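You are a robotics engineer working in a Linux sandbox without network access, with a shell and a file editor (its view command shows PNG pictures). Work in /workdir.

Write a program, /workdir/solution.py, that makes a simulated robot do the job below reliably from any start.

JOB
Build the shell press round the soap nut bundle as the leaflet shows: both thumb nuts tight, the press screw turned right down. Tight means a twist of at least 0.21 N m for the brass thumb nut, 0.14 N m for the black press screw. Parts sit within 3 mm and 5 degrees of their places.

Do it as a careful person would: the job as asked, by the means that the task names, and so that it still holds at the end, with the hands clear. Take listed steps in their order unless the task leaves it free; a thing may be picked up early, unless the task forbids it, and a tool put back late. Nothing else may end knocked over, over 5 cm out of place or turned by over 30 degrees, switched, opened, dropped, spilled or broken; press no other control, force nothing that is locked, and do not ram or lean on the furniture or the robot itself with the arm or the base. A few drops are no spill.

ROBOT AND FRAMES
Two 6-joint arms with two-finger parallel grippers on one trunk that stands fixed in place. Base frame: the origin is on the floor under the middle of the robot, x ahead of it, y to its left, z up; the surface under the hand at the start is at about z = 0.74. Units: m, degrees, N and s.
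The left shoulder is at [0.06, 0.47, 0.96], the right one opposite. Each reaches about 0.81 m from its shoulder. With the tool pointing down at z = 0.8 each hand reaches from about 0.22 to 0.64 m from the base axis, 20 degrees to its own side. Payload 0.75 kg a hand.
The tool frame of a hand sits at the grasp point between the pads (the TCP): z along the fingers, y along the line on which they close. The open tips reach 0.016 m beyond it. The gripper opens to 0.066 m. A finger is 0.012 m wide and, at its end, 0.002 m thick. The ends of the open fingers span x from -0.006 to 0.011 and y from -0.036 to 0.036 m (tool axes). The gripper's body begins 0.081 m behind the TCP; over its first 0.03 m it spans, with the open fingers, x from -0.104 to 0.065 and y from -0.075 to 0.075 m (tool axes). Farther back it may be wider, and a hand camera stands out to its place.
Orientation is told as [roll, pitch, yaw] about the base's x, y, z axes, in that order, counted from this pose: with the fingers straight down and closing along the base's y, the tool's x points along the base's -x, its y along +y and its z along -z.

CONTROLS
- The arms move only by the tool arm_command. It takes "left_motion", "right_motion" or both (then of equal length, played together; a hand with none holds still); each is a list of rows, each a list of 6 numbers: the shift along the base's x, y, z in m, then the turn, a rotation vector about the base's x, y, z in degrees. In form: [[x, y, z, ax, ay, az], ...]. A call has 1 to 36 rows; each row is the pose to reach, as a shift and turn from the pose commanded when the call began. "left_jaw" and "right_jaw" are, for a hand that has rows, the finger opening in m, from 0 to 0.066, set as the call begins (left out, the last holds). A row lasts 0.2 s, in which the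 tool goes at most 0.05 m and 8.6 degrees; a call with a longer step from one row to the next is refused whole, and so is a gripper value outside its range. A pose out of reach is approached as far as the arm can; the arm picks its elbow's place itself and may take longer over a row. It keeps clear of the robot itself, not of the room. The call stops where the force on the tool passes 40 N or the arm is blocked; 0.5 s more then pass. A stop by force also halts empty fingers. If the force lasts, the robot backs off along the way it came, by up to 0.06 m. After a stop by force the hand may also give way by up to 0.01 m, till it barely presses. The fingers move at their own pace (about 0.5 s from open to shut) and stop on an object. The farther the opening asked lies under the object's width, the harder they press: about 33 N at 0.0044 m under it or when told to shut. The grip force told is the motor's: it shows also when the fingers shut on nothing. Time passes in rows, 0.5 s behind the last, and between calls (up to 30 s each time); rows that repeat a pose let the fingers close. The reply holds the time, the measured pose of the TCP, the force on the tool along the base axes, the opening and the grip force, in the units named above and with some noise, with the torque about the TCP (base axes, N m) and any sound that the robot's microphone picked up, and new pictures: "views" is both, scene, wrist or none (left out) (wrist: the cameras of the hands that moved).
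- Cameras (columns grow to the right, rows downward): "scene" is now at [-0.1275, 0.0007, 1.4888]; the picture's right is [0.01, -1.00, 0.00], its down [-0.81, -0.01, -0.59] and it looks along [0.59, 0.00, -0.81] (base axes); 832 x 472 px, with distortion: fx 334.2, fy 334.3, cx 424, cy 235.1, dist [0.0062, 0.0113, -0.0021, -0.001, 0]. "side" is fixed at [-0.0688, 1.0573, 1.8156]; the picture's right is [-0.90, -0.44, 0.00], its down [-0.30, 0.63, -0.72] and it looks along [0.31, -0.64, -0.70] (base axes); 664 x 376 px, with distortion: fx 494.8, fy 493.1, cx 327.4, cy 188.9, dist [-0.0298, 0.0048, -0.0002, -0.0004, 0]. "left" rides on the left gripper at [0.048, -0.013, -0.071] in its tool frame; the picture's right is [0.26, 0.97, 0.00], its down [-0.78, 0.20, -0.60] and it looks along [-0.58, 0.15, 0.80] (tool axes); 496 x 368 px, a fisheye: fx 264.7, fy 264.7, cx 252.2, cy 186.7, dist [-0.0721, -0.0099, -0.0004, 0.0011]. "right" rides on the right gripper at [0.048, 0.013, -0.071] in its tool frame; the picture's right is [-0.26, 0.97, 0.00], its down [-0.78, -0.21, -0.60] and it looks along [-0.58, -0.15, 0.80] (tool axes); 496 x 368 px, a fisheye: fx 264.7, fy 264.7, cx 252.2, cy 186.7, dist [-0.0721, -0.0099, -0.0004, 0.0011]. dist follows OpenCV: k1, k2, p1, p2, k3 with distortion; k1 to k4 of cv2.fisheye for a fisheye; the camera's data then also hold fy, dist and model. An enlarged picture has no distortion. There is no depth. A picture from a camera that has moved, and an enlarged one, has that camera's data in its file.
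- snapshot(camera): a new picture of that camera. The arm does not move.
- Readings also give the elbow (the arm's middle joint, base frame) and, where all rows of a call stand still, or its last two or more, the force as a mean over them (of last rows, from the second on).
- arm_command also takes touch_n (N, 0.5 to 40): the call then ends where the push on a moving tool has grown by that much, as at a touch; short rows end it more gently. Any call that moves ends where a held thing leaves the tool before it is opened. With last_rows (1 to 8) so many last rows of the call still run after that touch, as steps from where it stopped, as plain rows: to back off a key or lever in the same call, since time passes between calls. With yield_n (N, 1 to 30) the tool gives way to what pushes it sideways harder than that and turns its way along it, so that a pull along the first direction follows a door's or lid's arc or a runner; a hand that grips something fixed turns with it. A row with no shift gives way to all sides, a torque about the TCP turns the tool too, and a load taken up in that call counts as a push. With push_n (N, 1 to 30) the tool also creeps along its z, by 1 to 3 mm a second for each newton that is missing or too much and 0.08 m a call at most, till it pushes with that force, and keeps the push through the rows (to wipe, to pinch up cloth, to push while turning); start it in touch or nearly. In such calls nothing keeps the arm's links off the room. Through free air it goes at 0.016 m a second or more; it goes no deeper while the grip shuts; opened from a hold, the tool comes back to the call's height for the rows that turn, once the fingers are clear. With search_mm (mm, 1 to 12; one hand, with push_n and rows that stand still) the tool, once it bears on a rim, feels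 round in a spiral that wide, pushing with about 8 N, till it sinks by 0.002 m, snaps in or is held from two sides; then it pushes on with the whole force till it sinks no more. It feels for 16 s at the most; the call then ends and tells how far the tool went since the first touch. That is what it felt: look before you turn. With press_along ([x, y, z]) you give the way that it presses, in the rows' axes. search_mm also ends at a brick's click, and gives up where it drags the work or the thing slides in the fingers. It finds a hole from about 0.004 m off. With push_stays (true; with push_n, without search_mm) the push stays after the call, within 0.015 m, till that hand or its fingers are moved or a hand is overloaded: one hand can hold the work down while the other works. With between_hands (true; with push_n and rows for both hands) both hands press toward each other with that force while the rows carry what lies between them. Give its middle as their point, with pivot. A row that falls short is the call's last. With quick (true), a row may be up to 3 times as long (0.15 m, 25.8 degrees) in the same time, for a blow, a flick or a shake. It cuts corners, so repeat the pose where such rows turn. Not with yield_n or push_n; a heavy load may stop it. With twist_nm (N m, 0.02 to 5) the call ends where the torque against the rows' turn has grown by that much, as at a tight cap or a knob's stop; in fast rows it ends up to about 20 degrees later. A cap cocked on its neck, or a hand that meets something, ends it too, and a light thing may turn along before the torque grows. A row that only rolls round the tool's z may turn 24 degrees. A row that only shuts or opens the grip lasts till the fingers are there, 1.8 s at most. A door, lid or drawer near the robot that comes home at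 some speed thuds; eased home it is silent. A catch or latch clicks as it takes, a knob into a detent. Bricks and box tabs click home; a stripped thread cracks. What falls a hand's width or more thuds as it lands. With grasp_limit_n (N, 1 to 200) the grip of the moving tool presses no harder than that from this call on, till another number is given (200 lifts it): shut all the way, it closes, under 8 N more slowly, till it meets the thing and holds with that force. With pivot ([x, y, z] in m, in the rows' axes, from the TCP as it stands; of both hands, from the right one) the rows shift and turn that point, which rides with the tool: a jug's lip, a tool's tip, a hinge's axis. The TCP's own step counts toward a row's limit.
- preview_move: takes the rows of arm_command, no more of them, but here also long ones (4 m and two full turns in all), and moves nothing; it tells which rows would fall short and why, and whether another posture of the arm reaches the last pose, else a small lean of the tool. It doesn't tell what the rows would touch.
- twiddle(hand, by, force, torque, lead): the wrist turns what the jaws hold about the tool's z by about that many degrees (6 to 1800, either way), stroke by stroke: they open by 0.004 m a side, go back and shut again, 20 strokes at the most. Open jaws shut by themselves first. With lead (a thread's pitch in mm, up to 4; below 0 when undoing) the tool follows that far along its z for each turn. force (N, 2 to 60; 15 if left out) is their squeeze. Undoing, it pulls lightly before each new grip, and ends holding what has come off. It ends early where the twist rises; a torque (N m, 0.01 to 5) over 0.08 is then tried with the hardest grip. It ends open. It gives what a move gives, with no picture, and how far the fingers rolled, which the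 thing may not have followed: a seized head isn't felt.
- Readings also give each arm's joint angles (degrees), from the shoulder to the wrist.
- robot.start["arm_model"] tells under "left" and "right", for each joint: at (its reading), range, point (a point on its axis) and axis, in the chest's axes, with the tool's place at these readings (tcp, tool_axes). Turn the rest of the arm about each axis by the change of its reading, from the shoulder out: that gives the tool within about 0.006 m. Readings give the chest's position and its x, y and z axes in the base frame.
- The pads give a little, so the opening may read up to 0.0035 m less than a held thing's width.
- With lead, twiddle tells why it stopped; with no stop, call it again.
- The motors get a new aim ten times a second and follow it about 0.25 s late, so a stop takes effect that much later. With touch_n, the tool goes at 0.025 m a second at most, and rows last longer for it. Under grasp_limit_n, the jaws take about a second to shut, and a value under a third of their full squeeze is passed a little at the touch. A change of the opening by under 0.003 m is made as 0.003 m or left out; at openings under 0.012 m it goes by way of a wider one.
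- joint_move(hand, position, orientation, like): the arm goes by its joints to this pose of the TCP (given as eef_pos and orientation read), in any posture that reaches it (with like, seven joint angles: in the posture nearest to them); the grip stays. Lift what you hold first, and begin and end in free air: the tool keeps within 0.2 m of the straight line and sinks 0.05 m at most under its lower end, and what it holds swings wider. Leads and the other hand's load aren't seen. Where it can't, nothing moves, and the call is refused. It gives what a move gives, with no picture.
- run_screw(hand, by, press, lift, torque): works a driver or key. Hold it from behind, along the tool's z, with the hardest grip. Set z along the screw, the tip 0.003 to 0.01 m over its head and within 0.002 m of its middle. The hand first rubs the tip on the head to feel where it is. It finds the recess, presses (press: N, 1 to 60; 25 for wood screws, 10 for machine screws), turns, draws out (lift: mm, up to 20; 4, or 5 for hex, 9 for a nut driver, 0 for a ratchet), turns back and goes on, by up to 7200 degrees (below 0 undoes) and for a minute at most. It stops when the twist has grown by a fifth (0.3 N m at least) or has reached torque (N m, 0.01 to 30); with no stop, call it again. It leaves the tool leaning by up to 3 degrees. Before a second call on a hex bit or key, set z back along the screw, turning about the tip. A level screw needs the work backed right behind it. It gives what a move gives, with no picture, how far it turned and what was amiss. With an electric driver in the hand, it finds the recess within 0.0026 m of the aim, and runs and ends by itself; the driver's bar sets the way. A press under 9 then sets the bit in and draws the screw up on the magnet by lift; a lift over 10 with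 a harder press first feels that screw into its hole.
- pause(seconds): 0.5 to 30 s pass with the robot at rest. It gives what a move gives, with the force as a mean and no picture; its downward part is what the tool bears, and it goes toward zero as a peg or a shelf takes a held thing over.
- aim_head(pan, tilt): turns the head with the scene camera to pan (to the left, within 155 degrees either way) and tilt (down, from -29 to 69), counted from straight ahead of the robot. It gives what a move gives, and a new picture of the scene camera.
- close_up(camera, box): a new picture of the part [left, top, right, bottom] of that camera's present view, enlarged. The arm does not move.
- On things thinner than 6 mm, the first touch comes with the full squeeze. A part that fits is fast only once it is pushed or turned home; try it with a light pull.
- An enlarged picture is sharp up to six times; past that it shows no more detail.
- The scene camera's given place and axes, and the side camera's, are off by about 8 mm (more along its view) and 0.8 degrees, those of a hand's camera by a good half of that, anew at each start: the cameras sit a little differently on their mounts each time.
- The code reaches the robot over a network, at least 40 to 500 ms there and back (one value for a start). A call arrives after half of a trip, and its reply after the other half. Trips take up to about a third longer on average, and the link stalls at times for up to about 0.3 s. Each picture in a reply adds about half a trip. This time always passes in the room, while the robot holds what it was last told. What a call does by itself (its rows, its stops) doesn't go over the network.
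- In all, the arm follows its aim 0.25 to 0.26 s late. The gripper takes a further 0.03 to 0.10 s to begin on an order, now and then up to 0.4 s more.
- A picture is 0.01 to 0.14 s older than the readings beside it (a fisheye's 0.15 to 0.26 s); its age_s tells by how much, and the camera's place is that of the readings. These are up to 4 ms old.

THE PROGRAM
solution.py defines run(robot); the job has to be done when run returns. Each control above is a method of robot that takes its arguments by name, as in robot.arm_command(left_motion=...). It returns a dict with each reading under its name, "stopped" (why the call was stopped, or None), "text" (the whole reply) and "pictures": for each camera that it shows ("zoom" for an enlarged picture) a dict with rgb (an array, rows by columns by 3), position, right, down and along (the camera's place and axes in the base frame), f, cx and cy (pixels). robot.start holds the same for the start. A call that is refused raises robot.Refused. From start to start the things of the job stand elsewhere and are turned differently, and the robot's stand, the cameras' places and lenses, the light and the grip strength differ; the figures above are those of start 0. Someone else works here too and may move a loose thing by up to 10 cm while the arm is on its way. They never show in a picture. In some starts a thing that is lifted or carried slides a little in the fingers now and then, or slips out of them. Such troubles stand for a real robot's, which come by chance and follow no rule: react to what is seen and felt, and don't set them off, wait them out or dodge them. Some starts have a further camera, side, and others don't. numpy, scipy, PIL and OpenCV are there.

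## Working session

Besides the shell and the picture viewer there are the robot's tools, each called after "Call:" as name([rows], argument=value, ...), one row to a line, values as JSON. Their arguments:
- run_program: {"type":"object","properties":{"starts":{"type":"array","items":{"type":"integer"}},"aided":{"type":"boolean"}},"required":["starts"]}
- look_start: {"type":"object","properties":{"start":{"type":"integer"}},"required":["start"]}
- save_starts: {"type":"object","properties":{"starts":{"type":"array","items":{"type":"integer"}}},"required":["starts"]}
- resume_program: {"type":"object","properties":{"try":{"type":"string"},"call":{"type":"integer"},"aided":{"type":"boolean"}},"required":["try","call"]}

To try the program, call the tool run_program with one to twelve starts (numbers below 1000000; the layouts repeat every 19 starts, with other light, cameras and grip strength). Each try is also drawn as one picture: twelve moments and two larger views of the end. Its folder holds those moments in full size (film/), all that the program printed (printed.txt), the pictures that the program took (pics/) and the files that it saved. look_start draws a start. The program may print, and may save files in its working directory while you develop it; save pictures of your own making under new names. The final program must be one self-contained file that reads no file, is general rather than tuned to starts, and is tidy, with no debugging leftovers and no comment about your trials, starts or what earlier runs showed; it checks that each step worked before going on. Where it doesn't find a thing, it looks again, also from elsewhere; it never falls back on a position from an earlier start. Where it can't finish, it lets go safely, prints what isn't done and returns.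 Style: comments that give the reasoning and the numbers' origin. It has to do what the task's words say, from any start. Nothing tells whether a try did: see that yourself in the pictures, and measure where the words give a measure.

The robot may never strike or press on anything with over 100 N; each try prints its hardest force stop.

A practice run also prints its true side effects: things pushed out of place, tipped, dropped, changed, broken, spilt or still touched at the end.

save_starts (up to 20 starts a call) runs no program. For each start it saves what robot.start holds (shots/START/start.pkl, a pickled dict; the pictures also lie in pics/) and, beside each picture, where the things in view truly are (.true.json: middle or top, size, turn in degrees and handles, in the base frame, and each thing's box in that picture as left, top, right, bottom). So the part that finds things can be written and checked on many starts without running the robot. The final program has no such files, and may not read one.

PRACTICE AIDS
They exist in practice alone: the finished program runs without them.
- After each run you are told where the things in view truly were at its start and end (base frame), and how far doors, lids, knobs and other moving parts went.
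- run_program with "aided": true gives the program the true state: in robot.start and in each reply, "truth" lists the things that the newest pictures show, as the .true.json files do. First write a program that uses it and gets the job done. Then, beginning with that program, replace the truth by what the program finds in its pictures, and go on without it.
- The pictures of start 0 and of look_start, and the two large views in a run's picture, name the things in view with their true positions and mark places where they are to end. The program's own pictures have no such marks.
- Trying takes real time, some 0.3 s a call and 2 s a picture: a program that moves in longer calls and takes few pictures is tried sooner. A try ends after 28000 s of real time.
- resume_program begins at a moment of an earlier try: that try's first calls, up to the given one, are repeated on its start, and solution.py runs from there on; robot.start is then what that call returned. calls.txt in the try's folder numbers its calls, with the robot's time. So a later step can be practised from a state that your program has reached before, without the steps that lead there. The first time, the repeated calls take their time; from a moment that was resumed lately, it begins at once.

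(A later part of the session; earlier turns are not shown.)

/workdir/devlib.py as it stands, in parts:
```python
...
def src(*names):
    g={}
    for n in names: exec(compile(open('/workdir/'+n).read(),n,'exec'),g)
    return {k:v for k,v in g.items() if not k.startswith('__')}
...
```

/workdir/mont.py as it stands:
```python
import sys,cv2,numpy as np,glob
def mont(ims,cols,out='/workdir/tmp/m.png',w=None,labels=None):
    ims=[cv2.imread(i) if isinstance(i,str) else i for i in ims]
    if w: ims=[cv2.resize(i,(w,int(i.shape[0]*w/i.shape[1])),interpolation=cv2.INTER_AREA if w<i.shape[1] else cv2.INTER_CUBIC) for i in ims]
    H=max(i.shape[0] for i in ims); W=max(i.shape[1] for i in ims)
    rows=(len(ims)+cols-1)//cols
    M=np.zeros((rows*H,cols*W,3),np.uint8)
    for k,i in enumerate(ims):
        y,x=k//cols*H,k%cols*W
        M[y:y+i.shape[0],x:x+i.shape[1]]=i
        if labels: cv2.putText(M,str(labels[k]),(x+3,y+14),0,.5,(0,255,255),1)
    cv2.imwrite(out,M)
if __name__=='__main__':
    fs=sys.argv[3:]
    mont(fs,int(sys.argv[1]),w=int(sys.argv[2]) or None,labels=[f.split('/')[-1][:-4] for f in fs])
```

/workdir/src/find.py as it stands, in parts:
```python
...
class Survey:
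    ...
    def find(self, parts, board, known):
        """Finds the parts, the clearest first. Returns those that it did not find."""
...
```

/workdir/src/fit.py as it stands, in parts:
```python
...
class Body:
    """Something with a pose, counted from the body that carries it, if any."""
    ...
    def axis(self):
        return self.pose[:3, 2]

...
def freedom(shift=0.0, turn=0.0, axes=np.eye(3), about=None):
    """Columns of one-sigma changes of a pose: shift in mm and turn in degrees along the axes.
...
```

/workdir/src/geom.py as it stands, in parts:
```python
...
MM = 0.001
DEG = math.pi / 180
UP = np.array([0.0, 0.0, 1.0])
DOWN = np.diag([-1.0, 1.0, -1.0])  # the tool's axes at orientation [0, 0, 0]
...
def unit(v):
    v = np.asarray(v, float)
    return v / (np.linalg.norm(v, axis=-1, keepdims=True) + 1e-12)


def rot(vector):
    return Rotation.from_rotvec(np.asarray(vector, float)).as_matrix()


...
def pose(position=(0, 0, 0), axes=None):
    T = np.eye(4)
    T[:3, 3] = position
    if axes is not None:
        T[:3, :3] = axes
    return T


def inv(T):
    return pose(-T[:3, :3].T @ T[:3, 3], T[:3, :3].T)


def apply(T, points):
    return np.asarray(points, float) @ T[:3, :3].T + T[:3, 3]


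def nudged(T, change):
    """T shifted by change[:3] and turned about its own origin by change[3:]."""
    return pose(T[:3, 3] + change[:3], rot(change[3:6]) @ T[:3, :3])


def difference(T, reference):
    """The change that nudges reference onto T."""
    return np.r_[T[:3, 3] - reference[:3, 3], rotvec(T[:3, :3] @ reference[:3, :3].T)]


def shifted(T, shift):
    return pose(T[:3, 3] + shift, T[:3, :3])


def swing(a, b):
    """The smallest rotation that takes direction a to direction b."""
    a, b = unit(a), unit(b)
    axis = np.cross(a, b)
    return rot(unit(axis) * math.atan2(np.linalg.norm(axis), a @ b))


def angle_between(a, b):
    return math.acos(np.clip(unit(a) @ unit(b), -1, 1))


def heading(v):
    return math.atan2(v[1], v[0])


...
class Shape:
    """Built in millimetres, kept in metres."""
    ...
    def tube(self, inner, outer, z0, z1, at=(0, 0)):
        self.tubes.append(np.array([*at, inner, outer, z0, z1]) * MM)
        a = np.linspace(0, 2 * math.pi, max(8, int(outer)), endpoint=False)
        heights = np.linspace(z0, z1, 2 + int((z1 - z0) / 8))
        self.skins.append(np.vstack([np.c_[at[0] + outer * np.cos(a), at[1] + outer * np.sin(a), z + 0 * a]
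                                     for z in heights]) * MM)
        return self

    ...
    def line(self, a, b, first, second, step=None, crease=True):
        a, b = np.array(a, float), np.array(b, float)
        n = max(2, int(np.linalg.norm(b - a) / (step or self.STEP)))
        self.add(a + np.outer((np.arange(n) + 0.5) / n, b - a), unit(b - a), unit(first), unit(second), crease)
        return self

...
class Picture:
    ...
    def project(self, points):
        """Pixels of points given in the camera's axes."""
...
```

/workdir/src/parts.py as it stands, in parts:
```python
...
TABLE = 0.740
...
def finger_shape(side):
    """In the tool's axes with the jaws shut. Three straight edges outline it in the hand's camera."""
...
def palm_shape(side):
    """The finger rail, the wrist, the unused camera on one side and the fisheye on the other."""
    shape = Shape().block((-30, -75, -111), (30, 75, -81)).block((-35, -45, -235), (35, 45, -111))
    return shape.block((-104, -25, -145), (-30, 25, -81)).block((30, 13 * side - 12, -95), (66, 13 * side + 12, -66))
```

```bash
cd /workdir && python3 - <<'E'
import pickle,json,numpy as np
for s in (0,5,13):
    S=pickle.load(open(f'shots/{s}/start.pkl','rb'))
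    print([k for k in S if k not in('text',)], S['chest position'],S['chest axes'])
print(json.dumps(S['arm_model']['right']))
p=S['pictures']['right']; print({k:v for k,v in p.items() if k!='rgb'})
T=json.load(open('shots/5/pics/000_scene.true.json'))
print([k for k in T]); 
for t in T['things']: print(t)
L=pickle.load(open('runs/005_start9/log.pkl','rb'))
for l in L['log']:
    if l['name']=='arm_command': print(l['reply']['text']); break
E
cat tmp/a.txt | tail -1; cat tmp/t8.py | head -50
```

```text
['stopped', 't', 'left_eef_pos', 'left_orientation', 'left_ft_force', 'left_wrist_torque', 'left_opening', 'left_grip_force', 'left_joint angles', 'left_elbow', 'right_eef_pos', 'right_orientation', 'right_ft_force', 'right_wrist_torque', 'right_opening', 'right_grip_force', 'right_joint angles', 'right_elbow', 'chest position', 'chest axes', 'head pan, tilt', 'pictures', 'arm_model'] [-0.0001, 0.0002, 0.96] [[1.0, 0.0, 0.0], [0.0, 1.0, 0.0], [0.0, 0.0, 1.0]]
['stopped', 't', 'left_eef_pos', 'left_orientation', 'left_ft_force', 'left_wrist_torque', 'left_opening', 'left_grip_force', 'left_joint angles', 'left_elbow', 'right_eef_pos', 'right_orientation', 'right_ft_force', 'right_wrist_torque', 'right_opening', 'right_grip_force', 'right_joint angles', 'right_elbow', 'chest position', 'chest axes', 'head pan, tilt', 'pictures', 'arm_model'] [-0.0001, -0.0, 0.96] [[1.0, 0.0, 0.0], [0.0, 1.0, 0.0], [0.0, 0.0, 1.0]]
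['stopped', 't', 'left_eef_pos', 'left_orientation', 'left_ft_force', 'left_wrist_torque', 'left_opening', 'left_grip_force', 'left_joint angles', 'left_elbow', 'right_eef_pos', 'right_orientation', 'right_ft_force', 'right_wrist_torque', 'right_opening', 'right_grip_force', 'right_joint angles', 'right_elbow', 'chest position', 'chest axes', 'head pan, tilt', 'pictures', 'arm_model'] [0.0, -0.0001, 0.96] [[1.0, 0.0, 0.0], [0.0, 1.0, 0.0], [0.0, 0.0, 1.0]]
{"at": [53.83, 25.59, 0.0, 71.11, 0.08, 84.31, 53.48], "range": [[-175.0, 175.0], [-104.0, 70.0], [0.0, 0.0], [2.0, 178.0], [-175.0, 175.0], [-105.0, 126.0], [-175.0, 175.0]], "point": [[0.06, -0.47, -0.0481], [0.06, -0.47, 0.0], [0.06, -0.47, 0.0], [0.1682, -0.322, 0.2448], [0.2854, -0.1617, 0.2215], [0.344, -0.0815, 0.2098], [0.3428, -0.0829, 0.1051]], "axis": [[0.0, 0.0, 1.0], [-0.8073, 0.5901, 0.0], [0.0, 0.0, 0.0], [-0.8073, 0.5901, 0.0], [0.5861, 0.8018, -0.1167], [-0.8072, 0.5903, 0.0014], [-0.0116, -0.0135, -0.9998]], "slides": [false, false, false, false, false, false, false], "tcp": [0.3418, -0.0842, 0.0101], "tool_axes": [[-0.9999, -0.0051, 0.0109], [-0.0052, 0.9999, -0.0134], [-0.0108, -0.0135, -0.9999]]}
{'position': array([ 0.2949, -0.0702,  1.0413]), 'right': array([ 0.2498,  0.9682, -0.0143]), 'down': array([ 0.784 , -0.1936,  0.5898]), 'along': array([ 0.5683, -0.1585, -0.8074]), 'f': 264.7, 'cx': 252.2, 'cy': 186.7, 'fy': 264.7, 'dist': array([-0.0721, -0.0099, -0.0004,  0.0011]), 'model': 'fisheye', 'age_s': 0.253}
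['time_s', 'things']
{'name': 'red press frame', 'centre': [0.541, 0.015, 0.823], 'size': [0.176, 0.104, 0.15], 'yaw': -90.0, 'tilt': 0, 'foot_top_z': [0.748, 0.898], 'box': [341, 207, 408, 262]}
{'name': 'drip cup', 'centre': [0.645, 0.164, 0.77], 'size': [0.059, 0.059, 0.044], 'yaw': -5.0, 'tilt': 0, 'foot_top_z': [0.748, 0.792], 'box': [309, 207, 333, 232]}
{'name': 'black sieve plate', 'centre': [0.597, 0.255, 0.756], 'size': [0.059, 0.059, 0.016], 'yaw': -90.0, 'tilt': 0, 'foot_top_z': [0.748, 0.764], 'box': [278, 229, 300, 246]}
{'name': 'press basket', 'centre': [0.507, 0.166, 0.772], 'size': [0.048, 0.048, 0.048], 'yaw': -90.0, 'tilt': 0, 'foot_top_z': [0.748, 0.796], 'box': [308, 242, 329, 267]}
{'name': 'brown soap nut bundle', 'centre': [0.517, 0.303, 0.763], 'size': [0.04, 0.04, 0.03], 'yaw': 98.0, 'tilt': 0, 'foot_top_z': [0.748, 0.778], 'box': [258, 253, 275, 268]}
{'name': 'wooden ram', 'centre': [0.679, 0.314, 0.761], 'size': [0.042, 0.042, 0.03], 'yaw': -123.0, 'tilt': 22, 'foot_top_z': [0.736, 0.787], 'box': [267, 213, 279, 226]}
{'name': 'red press bridge', 'centre': [0.374, -0.157, 0.758], 'size': [0.164, 0.03, 0.014], 'yaw': -173.0, 'tilt': 8, 'foot_top_z': [0.74, 0.777], 'box': [432, 254, 464, 314]}
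{'name': 'brass thumb nut', 'centre': [0.517, -0.108, 0.755], 'size': [0.028, 0.028, 0.014], 'yaw': -28.0, 'tilt': 0, 'foot_top_z': [0.748, 0.762], 'box': [414, 239, 425, 249]}
{'name': 'brass thumb nut', 'centre': [0.406, -0.225, 0.755], 'size': [0.028, 0.028, 0.014], 'yaw': -111.0, 'tilt': 0, 'foot_top_z': [0.748, 0.762], 'box': [465, 265, 475, 275]}
{'name': 'black press screw', 'centre': [0.59, -0.14, 0.773], 'size': [0.046, 0.046, 0.05], 'yaw': -119.0, 'tilt': 0, 'foot_top_z': [0.748, 0.798], 'box': [419, 209, 434, 227]}
{'name': 'teal parts board', 'centre': [0.526, 0.015, 0.755], 'size': [0.6, 0.29, 0.03], 'yaw': -90.0, 'tilt': 0, 'foot_top_z': [0.74, 0.77], 'box': [256, 204, 494, 309]}
t: 2.4
left_eef_pos: [0.3179, 0.154, 1.0688]
left_orientation: [0.7, 0.7, -0.1]
left_ft_force: [0.8, -1.5, 0.7]
left_wrist_torque: [0.01, -0.02, -0.01]
left_opening: 0.0661
left_grip_force: 0.0
left_joint angles: [50.7, 10.3, 0.0, 75.1, 0.1, 95.6, 50.6]
left_elbow: [0.131, 0.383, 1.2448]
right_eef_pos: [0.2529, -0.499, 1.0546]
right_orientation: [0.5, -0.1, 0.2]
right_ft_force: [2.8, -1.0, 0.8]
right_wrist_torque: [-0.05, -0.15, -0.04]
right_opening: 0.0661
right_grip_force: 0.1
right_joint angles: [-9.0, -31.3, 0.0, 119.9, 0.5, 91.4, -9.2]
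right_elbow: [-0.0441, -0.454, 1.247]
right joints allow a turn about the tool's z of: [180.0, -160.0]
chest position: [0.0, -0.0001, 0.9601]
chest axes: [[1.0, 0.0, 0.0], [0.0, 1.0, 0.0], [0.0, 0.0, 1.0]]
head pan, tilt: [8.8, 49.3]
5 True 1.8 4.2 18.2s fra 0.85 e1 | cup 0.89 e1 | sie 0.84 e2 | bas 0.82 e1 | bun 0.89 e3 | ram 0.76 e11 t24/22 | bri 0.99 e9 t9/8 | nut 0.95 e2 | nut 0.92 e1 | scr 0.88 e2
import sys; sys.path.insert(0,'/workdir')
from devlib import *
globals().update(src('src/geom.py','src/fit.py','exp/shapes0.py','exp/ba.py'))
P1=dict(P0); P1.update(f_ro=34,f_ph=129.5,c_ri=26.4,s_zf=10,s_zs=6,s_rs=25,b_ri=22.3,r_h=8,r_sr=9,g_bo=10.7,g_bi=6.2,g_hr=4.4,n_r=13.8,n_ri=4,k_lobe=1.9,u_wo=7.5,u_wi=5.3)
S=shapes(P1)
B=[]
for t in json.load(open('/workdir/shots/9/pics/000_scene.true.json'))['things']:
    n=SHORT.get(t['name'])
    if not n: continue
    c=np.array(t['centre']); c[2]-=t['size'][2]/2
    B.append(Body(n,S[n],pose(c,rot([0,0,t['yaw']*DEG]))))
V=[]; free={}; R0=np.diag([-1.,1,-1]); hands=[]
xm,mounts=pickle.load(open('tmp/mounts.pkl','rb'))
for run,st in (('004_start9',9),('005_start9',9),('005_start28',28),('005_start47',47)):
    L=pickle.load(open(f'/workdir/runs/{run}/log.pkl','rb'))
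    pics=[Picture(l['reply']['pictures']['zoom']) for l in L['log'] if l['tag']=='map']
    cam=Body('cam',place=pics[0].told)
    views=[(p,cam) for p in pics]
    F=Fit(views,B,{cam:freedom(8,.8)},B).search().refine()
    scr=[b for b in B if b.name=='screw']
    if run[2]=='4': print(Fit(views,scr,{scr[0]:freedom((.5,.5,0),(0,0,20))},B).search().refine().support(),heading(scr[0].pose[:,0])/DEG)
    print(run,F.support(),difference(cam.pose,pics[0].told)/np.repeat([MM,DEG],3))
    V+=[(p,cam,[]) for p in pics]; free[cam]=freedom(3,.3)
    for l in L['log'][:133 if run[2]=='4' else None]:
        r=l['reply']
        if l['name']=='snapshot' and (run[2]=='4' or l['tag']=='roll'):
            h=l['args']['camera']
            p=Picture(r['pictures'][h])
            Tr=pose(last[h+'_eef_pos'],Rotation.from_euler('xyz',last[h+'_orientation'],degrees=True).as_matrix()@R0)
            hand=Body('hand',place=Tr); c=Body('c',place=mounts[st,h],parent=hand)
            fg=[Body('f',rough_finger(s),pose([0,s*.033,0]),hand) for s in(-1,1)]
            F=Fit([(p,c)],B,{hand:freedom(6,3)},B+fg).search().refine()
            if run[2]=='5':
                V.append((p,c,fg)); free[hand]=freedom(2,.5); hands.append((hand,Tr,h,st,last[h+'_joint angles'],F.support()))
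        elif l['name']=='close_up' and l['tag'] not in('map','finger') and run[2]=='4':
            if l['args']['camera']=='scene': continue
            p=Picture(r['pictures']['zoom'])
            if hand not in free: free[hand]=freedom(3,.5)
            V.append((p,c,fg))
        elif 'left_eef_pos' in r and l['name']!='close_up': last=r
for b in B: free[b]=freedom((.4,.4,0),(0,0,.4 if b.name in('frame','board','bridge') else 3*(b.name=='screw')))
fixed={'f_top','c_h','s_h','b_h','u_h','r_top','n_h','k_h','d_h','f_rad','d_rad'}
P=bundle(V,B,free,P1,[k for k in P0 if k not in fixed],shapes,iters=9,reach=5)
pickle.dump((P,[(b.name,b.pose) for b in B],[(v[1].pose) for v in V],[(hand.pose,Tr,h,st,q,s) for hand,Tr,h,st,q,s in hands]),open('/workdir/tmp/ba9.pkl','wb'))
for hand,Tr,h,st,q,s in hands:
    d=difference(hand.pose,Tr)/np.repeat([MM,DEG],3); print(st,h,q[-1],d[:3],d[3:],round(s[0],2))
ims=[]
Z=[v for v in V[4:] if v[0].model is None and v[2]]
for i in (2,5,8,11,12,17,19,20,21,22):
    p,c,fg=Z[i]; ims.append(draw(p,Fit([(p,c)],B,{},B+fg).traces(5))[60:436,70:426])
```

```bash
cd /workdir && python3 - <<'E'
from devlib import *
globals().update(src('src/geom.py','src/parts.py'))
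ims=[]
for s in (1,3,5,6,12,14,15,16,18):
    S=pickle.load(open(f'shots/{s}/start.pkl','rb'))
    p=Picture(S['pictures']['scene']); im=p.rgb[...,::-1].copy()
    b=[t for t in json.load(open(f'shots/{s}/pics/000_scene.true.json'))['things'] if 'board' in t['name']][0]
    B=pose([*b['centre'][:2],TABLE],rot(UP*b['yaw']*DEG))
    pr=lambda P:p.project(apply(inv(p.told),apply(B,P)))
    for yy,c in((.2,(0,255,0)),(.25,(0,0,255))):
        P=pr([[-.3,yy,0],[.3,yy,0]]).astype(int); cv2.line(im,tuple(P[0]),tuple(P[1]),c,1)
    u=pr([0,.15,.05]).astype(int)
    ims.append(im[max(0,u[1]-130):u[1]+90,max(0,u[0]-170):u[0]+170])
mont(ims,3,w=420)
E
```

```text
(no output)
```

View /workdir/tmp/m.png

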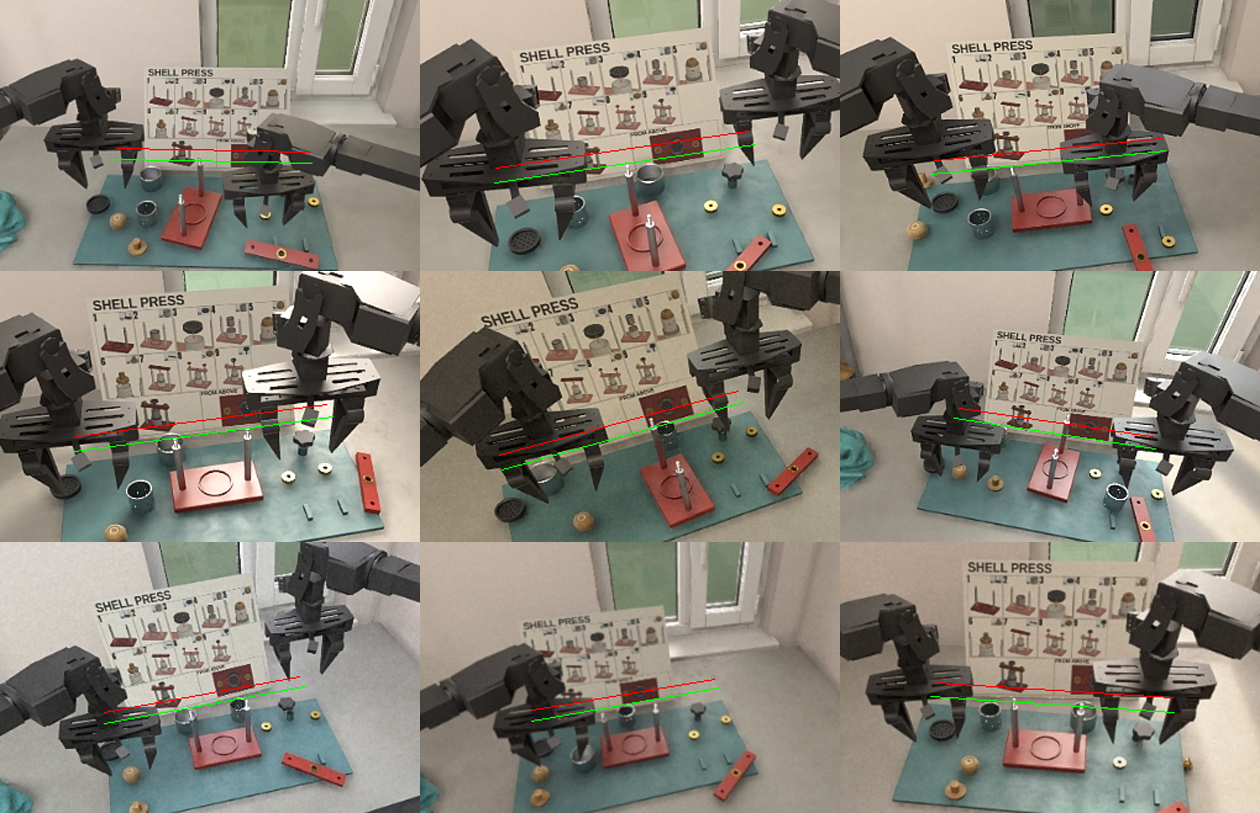

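```bash
cd /workdir && cat > src/kin.py <<'E'


# ----------------------------------------------------------------------------
# The arms
# ----------------------------------------------------------------------------

class Setback(Exception):
    """A step did not go as it should."""


def about_y(angle):
    c, s = math.cos(angle), math.sin(angle)
    return np.array([[c, 0, s], [0, 1, 0], [-s, 0, c]])


def about_z(angle):
    c, s = math.cos(angle), math.sin(angle)
    return np.array([[c, -s, 0], [s, c, 0], [0, 0, 1]])


def tool_axes(azimuth, lean=0.0, roll=0.0):
    """Fingers leaning out of the vertical towards azimuth, then rolled about their own axis."""
    return about_z(azimuth) @ about_y(-lean) @ about_z(roll) @ DOWN


class Linkage:
    """Shoulder yaw and pitch, elbow, forearm roll, wrist pitch and tool roll, from the robot's arm model."""

    def __init__(self, model, chest):
        points = apply(chest, model['point'])
        self.shoulder, elbow, wrist = points[1], points[3], points[5]
        self.upper = np.linalg.norm(elbow - self.shoulder)
        self.fore = np.linalg.norm(wrist - elbow)
        self.hand = np.linalg.norm(apply(chest, model['tcp']) - wrist)

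    def span(self, T):
        """From the shoulder to the wrist."""
        return T[:3, 3] - self.hand * T[:3, 2] - self.shoulder

    def stretch(self, T):
        return np.linalg.norm(self.span(T)) / (self.upper + self.fore)

    def drawn_in(self, T, stretch):
        """T, moved level towards the shoulder if it would stretch the arm more than that."""
        span = self.span(T)
        room = math.sqrt(max((stretch * (self.upper + self.fore)) ** 2 - span[2] ** 2, 0.01))
        return shifted(T, -unit(span * (1, 1, 0)) * max(np.linalg.norm(span[:2]) - room, 0))

    def angles(self, T):
        span, a, b = self.span(T), self.upper, self.fore
        c = np.clip(np.linalg.norm(span), 0.1, 0.999 * (a + b))
        pitch = angle_between(span, UP) - math.acos((a * a + c * c - b * b) / (2 * a * c))
        elbow = math.acos((c * c - a * a - b * b) / (2 * a * b))
        rest = (about_z(heading(span)) @ about_y(pitch + elbow)).T @ T[:3, :3]
        side = 1 if rest[0, 2] >= 0 else -1  # of the two wrist postures, the one with less forearm roll
        roll, bend = heading(side * rest[:, 2]), side * angle_between(rest[:, 2], UP)
        return np.array([heading(span), pitch, elbow, roll, bend,
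                         heading(((about_z(roll) @ about_y(bend)).T @ rest)[:, 0])])

    def chain(self, q):
        """The tool's pose, the joints' axes, and a point on each axis."""
        yawed = about_z(q[0])
        forearm = yawed @ about_y(q[1] + q[2]) @ about_z(q[3])
        tool = forearm @ about_y(q[4]) @ about_z(q[5])
        elbow = self.shoulder + self.upper * (yawed @ about_y(q[1]))[:, 2]
        wrist = elbow + self.fore * forearm[:, 2]
        axes = np.array([UP, yawed[:, 1], yawed[:, 1], forearm[:, 2], forearm[:, 1], tool[:, 2]])
        points = np.array([self.shoulder, self.shoulder, elbow, wrist, wrist, wrist])
        return pose(wrist + self.hand * tool[:, 2], tool), axes, points

    def forward(self, q):
        return self.chain(q)[0]

    def jacobian(self, q):
        T, axes, points = self.chain(q)
        return np.c_[np.cross(axes, T[:3, 3] - points), axes].T

    def play(self, q):
        """Half the width of each joint's friction band; the shoulder's grows with the weight it holds out."""
        out = self.upper * math.sin(q[1]) + self.fore * math.sin(q[1] + q[2])
        return np.array([0.07, max(1.5 * out - 0.05, 0.3), 0.4, 0.18, 0.2, 0.1]) * DEG


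class ReadingError:
    """Where the hand truly is, given what the motors read, learnt from looks at known things.

    A Gaussian process: fixed offsets of the joints and of the head camera's world, which carry over
    to any posture, and a rest that holds only near the posture where it was seen.
    """

    JOINTS = np.array([0.5, 0.8, 1.0, 1.5, 1.5, 2.5]) * DEG
    REST = np.repeat([1.5 * MM, 0.35 * DEG], 3)

    def __init__(self, linkage):
        self.linkage = linkage
        self.seen = []  # the read pose, the error found there and its covariance
        self.solve()

    def causes(self, read):
        world = freedom((10, 10, 2), (0.1, 0.1, 0.8), about=-read[:3, 3])
        return np.c_[self.linkage.jacobian(self.linkage.angles(read)) * self.JOINTS, world]

    def kernel(self, read):
        apart = (((self.poses[:, :3, 3] - read[:3, 3]) / 0.2) ** 2
                 + ((self.poses[:, :3, 2] - read[:3, 2]) / 0.7) ** 2).sum(axis=1)
        return self.causes(read) @ self.all_causes.T + np.kron(np.exp(-0.5 * apart), np.diag(self.REST ** 2))

    def solve(self):
        self.poses = np.array([read for read, _, _ in self.seen]).reshape(-1, 4, 4)
        self.all_causes = np.vstack([np.zeros((0, 12))] + [self.causes(read) for read in self.poses])
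        gram = np.vstack([np.zeros((0, len(self.all_causes)))] + [self.kernel(read) for read in self.poses])
        for k, (_, _, covariance) in enumerate(self.seen):
            # Older looks were at other things, whose own places are a little off; the newest one rules.
            aged = np.diag(self.REST ** 2) * (0.4 if k < len(self.seen) - 1 else 0.001)
            gram[6 * k:6 * k + 6, 6 * k:6 * k + 6] += covariance + aged
        self.precision = np.linalg.inv(gram)
        self.weights = self.precision @ np.ravel([error for _, error, _ in self.seen])

    def learn(self, read, true, covariance):
        self.seen = self.seen[-29:] + [(read, difference(true, read), covariance)]
        self.solve()

    def true(self, read):
        return nudged(read, self.kernel(read) @ self.weights)

    def read(self, true):
        read = true
        for _ in range(3):
            read = nudged(read, difference(true, self.true(read)))
        return read

    def doubt(self, read):
        """How far the true pose may be from the predicted one, as columns of one-sigma changes."""
        causes, kernel = self.causes(read), self.kernel(read)
        return np.linalg.cholesky(causes @ causes.T + np.diag(2 * self.REST ** 2) - kernel @ self.precision @ kernel.T)
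E
cat > src/arm.py <<'E'


class Arm:
    """One arm with its gripper and camera. Poses are true ones, in the head camera's world, unless called read."""

    OPEN = 66 * MM
    # Smaller changes of a joint are within the readings' rounding, and not worth crossing its play for.
    RESOLUTION = np.array([0.012, 0.02, 0.04, 0.08, 0.06, 0.1]) * DEG

    def __init__(self, name, start):
        self.name, self.side = name, 1 if name == 'right' else -1
        self.linkage = Linkage(start['arm_model'][name], pose(start['chest position'], np.transpose(start['chest axes'])))
        self.error = ReadingError(self.linkage)
        self.hand = Body('hand', palm_shape(self.side))
        self.fingers = [Body('finger', finger_shape(side), parent=self.hand) for side in (1, -1)]
        self.forearm = Shape().tube(0, 35, 0, self.linkage.fore / MM)
        self.held = None
        self.slack = np.zeros(6)  # how far each joint's command lies beyond its reading
        self.update(start)
        self.camera = Body('camera', place=inv(self.read) @ Picture(start['pictures'][name]).told, parent=self.hand)

    def update(self, reply):
        turn = Rotation.from_euler('xyz', reply[self.name + '_orientation'], degrees=True).as_matrix()
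        self.read = pose(reply[self.name + '_eef_pos'], turn @ DOWN)
        self.hand.pose = self.error.true(self.read)
        self.opening = reply[self.name + '_opening']
        for finger, side in zip(self.fingers, (1, -1)):
            finger.local = pose((0, side * self.opening / 2, 0))

    @property
    def joints(self):
        return self.linkage.angles(self.read)

    def joints_for(self, T):
        return self.linkage.angles(self.error.read(T))

    def strain(self, T):
        """How awkward a pose is for the arm; infinite if it is out of reach."""
        if self.linkage.stretch(T) > 1.02:
            return math.inf
        read = nudged(T, difference(T, self.error.true(T)))
        stretch = self.linkage.stretch(read)
        roll, bend, spin = np.abs(self.linkage.angles(read)[3:]) / DEG
        # Near the straight arm and the straight wrist, small moves take large turns of the joints.
        if stretch > 0.982 or roll > 70 or spin > 160 or not 7 < bend < 115:
            return math.inf
        return ((max(stretch - 0.92, 0) / 0.05) ** 2 + (roll / 45) ** 2 + (spin / 160) ** 2
                + (max(25 - bend, 0) / 12) ** 2)

    def stand_ins(self, T, opening, load=None):
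        """Copies of hand, fingers, forearm and load (a shape and its place in the hand) for the hand at T."""
        _, axes, points = self.linkage.chain(self.linkage.angles(T))
        bodies = [Body('hand', self.hand.shape, T), Body('forearm', self.forearm, pose(points[2], swing(UP, axes[3])))]
        bodies += [Body('finger', finger.shape, T @ pose((0, side * opening / 2, 0)))
                   for finger, side in zip(self.fingers, (1, -1))]
        return bodies + ([Body('load', load[0], T @ load[1])] if load else [])

    def straight(self, T, start=None):
        """Joint angles along a straight line to T."""
        first = self.read if start is None else self.error.read(start)
        change = difference(self.error.read(T), first)
        count = 1 + int(np.linalg.norm(change[:3]) / 0.02)
        return [self.linkage.angles(nudged(first, change * (k + 1) / count)) for k in range(count)]

    def commands(self, path, speed):
        """The poses to command, row by row, to take the joints through path, and the slack that they leave.

        A joint only moves once its command is beyond its friction band, so each joint is commanded that
        much ahead in the way that it goes. The rows start and end gently.
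        """
        path = np.array([self.joints] + list(path))
        poses = [self.linkage.forward(q) for q in path]
        # At full speed a row is 36 mm or 7 degrees, which leaves room for the play within the robot's limits.
        steps = [max(np.linalg.norm(d[:3]) / 0.036, np.linalg.norm(d[3:]) / (7 * DEG), 0.2 * np.abs(turn).max() / DEG / 3)
                 for d, turn in zip(map(difference, poses[1:], poses), np.diff(path, axis=0))]
        way = np.r_[0, np.cumsum(steps)] / speed + 1e-9 * np.arange(len(path))
        count = math.ceil(way[-1] + min(3, 2 * way[-1]))
        pace = np.minimum(np.minimum(np.arange(count) + 1, count - np.arange(count)), 3)
        reached, slack = path[0], self.slack
        poses = [self.linkage.forward(reached + slack)]
        for s in np.cumsum(pace) / pace.sum() * way[-1]:
            q = np.array([np.interp(s, way, angle) for angle in path.T])
            moves = np.abs(q - reached) > self.RESOLUTION
            slack = np.where(moves, np.sign(q - reached) * self.linkage.play(q), slack)
            reached = np.where(moves, q, reached)
            last, change = poses[-1], difference(self.linkage.forward(reached + slack), poses[-1])
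            pieces = math.ceil(max(np.linalg.norm(change[:3]) / 0.049, np.linalg.norm(change[3:]) / (8.4 * DEG), 0.1))
            poses += [nudged(last, change * (k + 1) / pieces) for k in range(pieces)]
        return poses, reached, slack


class Motion:
    """Sends the arms' moves and keeps their readings up to date."""

    def __init__(self, robot):
        self.robot = robot
        self.arms = [Arm(name, robot.start) for name in ('left', 'right')]

    def call(self, control, **arguments):
        reply = getattr(self.robot, control)(**arguments)
        if 'left_eef_pos' in reply:
            for arm in self.arms:
                arm.update(reply)
        return reply

    def send(self, poses, jaws=None, hold=0, views=None, **options):
        """Commands each arm's poses, the first of which stands for its present command."""
        count = max(len(p) for p in poses.values()) + hold
        poses = {arm: p + p[-1:] * (count - len(p)) for arm, p in poses.items()}
        # Rows count from their call's start, and twenty of them stay under half a turn.
        for first in range(0, count - 1, 20):
            arguments = dict(options, **({'views': views} if views and first + 21 >= count else {}))
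            for arm, p in poses.items():
                rows = [difference(T, p[first]) / np.repeat([1, DEG], 3) for T in p[first + 1:first + 21]]
                arguments[arm.name + '_motion'] = np.round(rows, 6).tolist()
                if jaws is not None and first == 0:
                    arguments[arm.name + '_jaw'] = float(np.clip(jaws, 0, Arm.OPEN))
            reply = self.call('arm_command', **arguments)
            if reply['stopped']:
                for arm in poses:
                    arm.slack = np.zeros(6)
                raise Setback('a move was stopped: ' + str(reply['stopped']))
        return reply

    def follow(self, paths, speed=1.0, touching=False, **options):
        """Takes arms along paths of joint angles. touching: something may hold the hand back."""
        plans = {arm: arm.commands(path, speed) for arm, path in paths.items()}
        before = {arm: arm.joints for arm in paths}
        reply = self.send({arm: plan[0] for arm, plan in plans.items()}, **options)
        for arm, (_, reached, slack) in plans.items():
            now = arm.joints
            left = slack + reached - now
            if touching:
                arm.slack = left
            else:
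                # In free air a joint that has moved trails its command by just its play.
                play = arm.linkage.play(now)
                moved = (np.abs(now - before[arm]) > 0.3 * play) & (np.abs(reached - before[arm]) > arm.RESOLUTION)
                arm.slack = np.where(moved, slack, np.clip(left, -play, play))
        return reply

    def move(self, arm, T, **options):
        return self.follow({arm: arm.straight(T)}, **options)

    def settle(self, arm, T, within=0.4 * MM, point=(0, 0, 0), tries=6, **options):
        """Moves to T and corrects till the given point of the hand is that near to its place, sideways."""
        for _ in range(tries):
            self.move(arm, T, hold=1, **options)
            miss = (apply(arm.hand.pose, point) - apply(T, point)) @ T[:3, :3]
            turn = np.linalg.norm(difference(arm.hand.pose, T)[3:])
            if np.linalg.norm(miss * (1, 1, 0.4)) < within and turn < within / 0.06:
                return True
        return False

    def jaws(self, arms, opening, **options):
        return self.send({arm: [arm.read] for arm in arms}, jaws=opening, hold=3, **options)

    def relax(self, arms):
        """Takes the command back to where the hand is, so that it neither pushes nor springs away when let go."""
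        poses = {}
        for arm in arms:
            q = arm.joints
            count = 1 + int(np.linalg.norm(arm.linkage.jacobian(q)[:3] @ arm.slack) / 0.01 + np.abs(arm.slack).max() / (3 * DEG))
            poses[arm] = [arm.linkage.forward(q + arm.slack * share) for share in np.linspace(1, 0, count + 1)]
        before = {arm: arm.joints for arm in arms}
        self.send(poses, hold=1)
        for arm in arms:
            arm.slack = before[arm] - arm.joints
E
cat > exp/e5.py <<'E'

def run(robot):
    M=Motion(robot)
    np.set_printoptions(precision=2,suppress=True,linewidth=200)
    out=open('out.txt','w')
    rng=np.random.default_rng(1)
    arm=M.arms[1]
    M.follow({a:[a.linkage.angles(pose((.25,-.5*a.side,1.05),DOWN))] for a in M.arms},hold=1)
    def go(T,tag,n=4):
        s=''
        for i in range(n):
            q0=arm.joints; 
            r=M.move(arm,T,hold=1)
            d=difference(arm.hand.pose,T)/np.repeat([MM,DEG],3); az=about_z(arm.joints[0])
            print(tag,i,r['t'],d[:3]@az,d[3:]@az,'want',(arm.joints_for(T)-q0)/DEG,'got',(arm.joints-q0)/DEG,file=out,flush=True)
            s+=' %.1f'%np.linalg.norm(d[:3])
            if np.linalg.norm(d[:3]*(1,1,.4))<.3: break
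        return s
    for P,lean in (((.29,-.025,.95),0),((.45,-.3,.88),0),((.58,-.2,.88),20),((.58,-.05,.88),45)):
        az=heading(np.array(P)-arm.linkage.shoulder)
        T=pose(P,tool_axes(az,lean*DEG,20*DEG))
        M.follow({arm:[arm.joints_for(T)]},hold=1)
        s=go(T,'arrive')
        for k in range(2):
            T=shifted(T,np.r_[rng.normal(0,3,2),-12]*MM); s+=' |'+go(T,'down')
            T=shifted(T,np.r_[0,0,-6]*MM); s+=' |'+go(T,'down6')
            T=shifted(T,np.r_[rng.normal(0,1,2),0]*MM); s+=' |'+go(T,'side')
        print(P,s)
E
cat > build.sh <<'E'
#!/bin/sh
# build.sh extra...   -> solution.py
cd /workdir && cat src/geom.py src/parts.py src/fit.py src/find.py src/kin.py src/arm.py "$@" > solution.py && python3 -m py_compile solution.py && wc -l solution.py
E
chmod +x build.sh; ./build.sh exp/e5.py
python3 - <<'E'
from devlib import *
globals().update(src('src/geom.py','src/parts.py','src/fit.py','src/kin.py','src/arm.py'))
S=pickle.load(open('shots/5/start.pkl','rb'))
for n in('left','right'):
    a=Arm(n,S); print(a.joints/DEG,S[n+'_joint angles'],difference(a.linkage.forward(a.joints),a.read), a.linkage.upper,a.linkage.fore,a.linkage.hand,a.camera.local[:3,3]/MM)
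    T=pose((.5,.1*-a.side,.85),tool_axes(.3,.6,.4)); print(difference(a.linkage.forward(a.linkage.angles(T)),T), a.strain(T))
    a.error.learn(a.read,nudged(a.read,np.array([.005,0,.002,.01,0,.03])),np.eye(6)*1e-8)
    print(difference(a.error.true(a.read),a.read)*1000,difference(a.error.true(a.error.read(T)),T)*1000,np.linalg.norm(a.error.doubt(T),axis=1)*1000)
    p,_,_=a.commands([a.joints_for(T)],1); print(len(p))
E
```

```text
1188 solution.py
[-51.09  23.27  63.42   0.05  94.17 -50.88] [51.1, 12.0, 0.0, 74.8, 0.0, 94.1, 50.8] [ 0. -0. -0. -0. -0. -0.] 0.3058531346904915 0.30000108333137737 0.19972047967096412 [ 48.17 -12.9  -70.95]
[-0.  0. -0.  0.  0.  0.] 1.1845123097563162
[ 5.  0.  2. 10. -0. 30.] [-0. -0. -0. -0.  0.  0.] [ 2.65  3.69  2.81 12.47  9.67 11.15]
12
[53.01 32.57 60.15 -0.02 88.15 52.81] [53.0, 21.4, 0.0, 71.3, 0.0, 88.2, 52.7] [ 0.  0. -0. -0.  0.  0.] 0.3059002942136539 0.29995231287656376 0.19972468550482184 [ 48.47  12.5  -70.94]
[-0. -0. -0. -0.  0. -0.] 0.5204774015949294
[ 5.  0.  2. 10. -0. 30.] [-0. -0.  0. -0. -0. -0.] [ 2.65  3.36  2.4  12.16  9.3  10.47]
12
```

Call:
run_program(starts=[1,2])

```text
start 1: the program ran to its end; ended at 138 s after 117 calls; force stops 0; side effects: none; picture: runs/008_start1/film.png
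truly, at the start (base frame, m): red press frame middle [0.527, 0.073, 0.823], turned 164.0 degrees; drip cup middle [0.644, 0.196, 0.77], turned -79.0 degrees; black sieve plate middle [0.563, 0.323, 0.756], turned -97.0 degrees; press basket middle [0.518, 0.187, 0.772], turned -91.0 degrees; brown soap nut bundle middle [0.502, 0.257, 0.763], turned 74.0 degrees; wooden ram middle [0.434, 0.198, 0.763], turned 96.0 degrees; red press bridge middle [0.413, -0.135, 0.761], turned 75.0 degrees; brass thumb nut middle [0.53, -0.109, 0.755], turned -118.0 degrees; brass thumb nut middle [0.573, -0.24, 0.755], turned 105.0 degrees; black press screw middle [0.609, -0.166, 0.773], turned -91.0 degrees; teal parts board middle [0.534, 0.036, 0.755], turned -91.0 degrees
truly, at the end (base frame, m): red press frame middle [0.527, 0.073, 0.823], turned 164.0 degrees; drip cup middle [0.644, 0.196, 0.77], turned -79.0 degrees; black sieve plate middle [0.563, 0.323, 0.756], turned -97.0 degrees; press basket middle [0.518, 0.187, 0.772], turned -91.0 degrees; brown soap nut bundle middle [0.502, 0.257, 0.763], turned 74.0 degrees; wooden ram middle [0.434, 0.198, 0.763], turned 96.0 degrees; red press bridge middle [0.413, -0.135, 0.761], turned 75.0 degrees; brass thumb nut middle [0.53, -0.109, 0.755], turned -118.0 degrees; brass thumb nut middle [0.573, -0.24, 0.755], turned 105.0 degrees; black press screw middle [0.609, -0.166, 0.773], turned -91.0 degrees; teal parts board middle [0.534, 0.036, 0.755], turned -91.0 degrees; shell press leaflet middle [0.803, 0.016, 0.873], turned -91.0 degrees; teal t-shirt middle [0.511, 0.593, 0.772], its own corners (two of the hem, then the upper outer ends) [[0.515, 0.514, 0.741], [0.507, 0.586, 0.741], [0.609, 0.642, 0.741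], [0.434, 0.538, 0.741]], the middle of its top edge [0.534, 0.677, 0.745], 20% lying open
(0.29, -0.025, 0.95)  2.9 1.1 1.8 1.0 | 2.2 1.7 2.9 3.4 | 3.3 1.0 0.8 0.6 | 1.8 1.3 1.1 1.1 | 0.8 0.6 0.7 1.5 | 0.9 0.5 0.5 0.4 | 1.6 0.7 1.0 0.9
(0.45, -0.3, 0.88)  2.1 1.0 1.7 0.3 | 1.4 1.1 1.4 1.0 | 2.1 0.7 1.6 2.3 | 1.7 0.7 1.8 1.3 | 0.8 0.8 1.4 1.6 | 2.8 2.3 1.4 1.2 | 1.0 2.2 1.7 1.1
(0.58, -0.2, 0.88)  3.7 1.4 1.3 0.9 | 3.3 1.0 2.6 2.2 | 1.2 2.2 2.2 1.6 | 1.3 2.3 2.1 1.6 | 2.0 0.9 0.7 2.2 | 3.0 0.9 1.5 1.6 | 2.8 1.2 2.9 2.5
(0.58, -0.05, 0.88)  2.9 2.5 0.7 2.4 | 1.7 0.5 0.7 1.4 | 5.1 0.9 2.3 1.6 | 3.3 0.8 0.8 2.0 | 3.9 0.6 0.6 2.2 | 0.7 1.1 2.3 2.3 | 2.8 3.4 2.4 2.3

start 2: the program ran to its end; ended at 132 s after 115 calls; force stops 0; side effects: none; picture: runs/008_start2/film.png
truly, at the start (base frame, m): red press frame middle [0.504, -0.041, 0.823], turned -149.0 degrees; drip cup middle [0.6, 0.12, 0.77], turned -90.0 degrees; black sieve plate middle [0.607, 0.268, 0.756], turned -10.0 degrees; press basket middle [0.519, 0.145, 0.772], turned 18.0 degrees; brown soap nut bundle middle [0.522, 0.267, 0.763], turned 172.0 degrees; wooden ram middle [0.392, 0.136, 0.763], turned -123.0 degrees; red press bridge middle [0.404, -0.196, 0.761], turned 173.0 degrees; brass thumb nut middle [0.525, -0.19, 0.755], turned -90.0 degrees; brass thumb nut middle [0.544, -0.324, 0.755], turned 159.0 degrees; black press screw middle [0.623, -0.22, 0.773], turned -73.0 degrees; teal parts board middle [0.53, -0.03, 0.755], turned -90.0 degrees
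truly, at the end (base frame, m): red press frame middle [0.504, -0.041, 0.823], turned -149.0 degrees; drip cup middle [0.6, 0.12, 0.77], turned -90.0 degrees; black sieve plate middle [0.607, 0.268, 0.756], turned -10.0 degrees; press basket middle [0.519, 0.145, 0.772], turned 18.0 degrees; brown soap nut bundle middle [0.522, 0.267, 0.763], turned 172.0 degrees; wooden ram middle [0.392, 0.136, 0.763], turned -123.0 degrees; red press bridge middle [0.404, -0.196, 0.761], turned 173.0 degrees; brass thumb nut middle [0.525, -0.19, 0.755], turned -90.0 degrees; brass thumb nut middle [0.544, -0.324, 0.755], turned 159.0 degrees; black press screw middle [0.623, -0.219, 0.773], turned -73.0 degrees; teal parts board middle [0.53, -0.03, 0.755], turned -90.0 degrees; shell press leaflet middle [0.802, 0.008, 0.873], turned -89.0 degrees; teal t-shirt middle [0.511, 0.543, 0.772], its own corners (two of the hem, then the upper outer ends) [[0.515, 0.464, 0.741], [0.507, 0.536, 0.741], [0.609, 0.592, 0.741], [0.434, 0.488, 0.741]], the middle of its top edge [0.534, 0.627, 0.745], 20% lying open
(0.29, -0.025, 0.95)  1.8 1.0 0.8 1.0 | 3.4 1.6 0.7 0.9 | 0.8 2.2 2.8 1.9 | 1.7 2.2 1.0 0.6 | 3.3 2.2 0.4 | 1.1 0.4 0.7 0.4 | 1.2 0.6 0.8 0.9
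(0.45, -0.3, 0.88)  1.3 1.0 0.7 1.2 | 2.0 1.0 2.0 1.1 | 3.2 1.1 1.5 1.1 | 0.9 0.6 1.5 1.7 | 3.4 1.2 0.4 | 2.3 1.6 1.1 1.0 | 2.5 0.9 0.8 1.0
(0.58, -0.2, 0.88)  3.7 1.8 1.7 2.5 | 2.3 1.2 1.4 3.3 | 2.2 1.4 2.3 4.9 | 2.5 0.7 1.6 1.3 | 1.2 1.1 3.4 1.8 | 0.7 1.9 1.2 1.1 | 2.7 0.9 1.2 3.7
(0.58, -0.05, 0.88)  2.4 1.3 3.2 2.8 | 9.5 2.1 1.0 2.7 | 5.9 4.6 2.1 1.6 | 3.0 0.9 0.6 0.5 | 8.8 0.9 1.8 3.3 | 2.7 1.4 1.3 0.6 | 1.2 3.1 1.0 1.2
```

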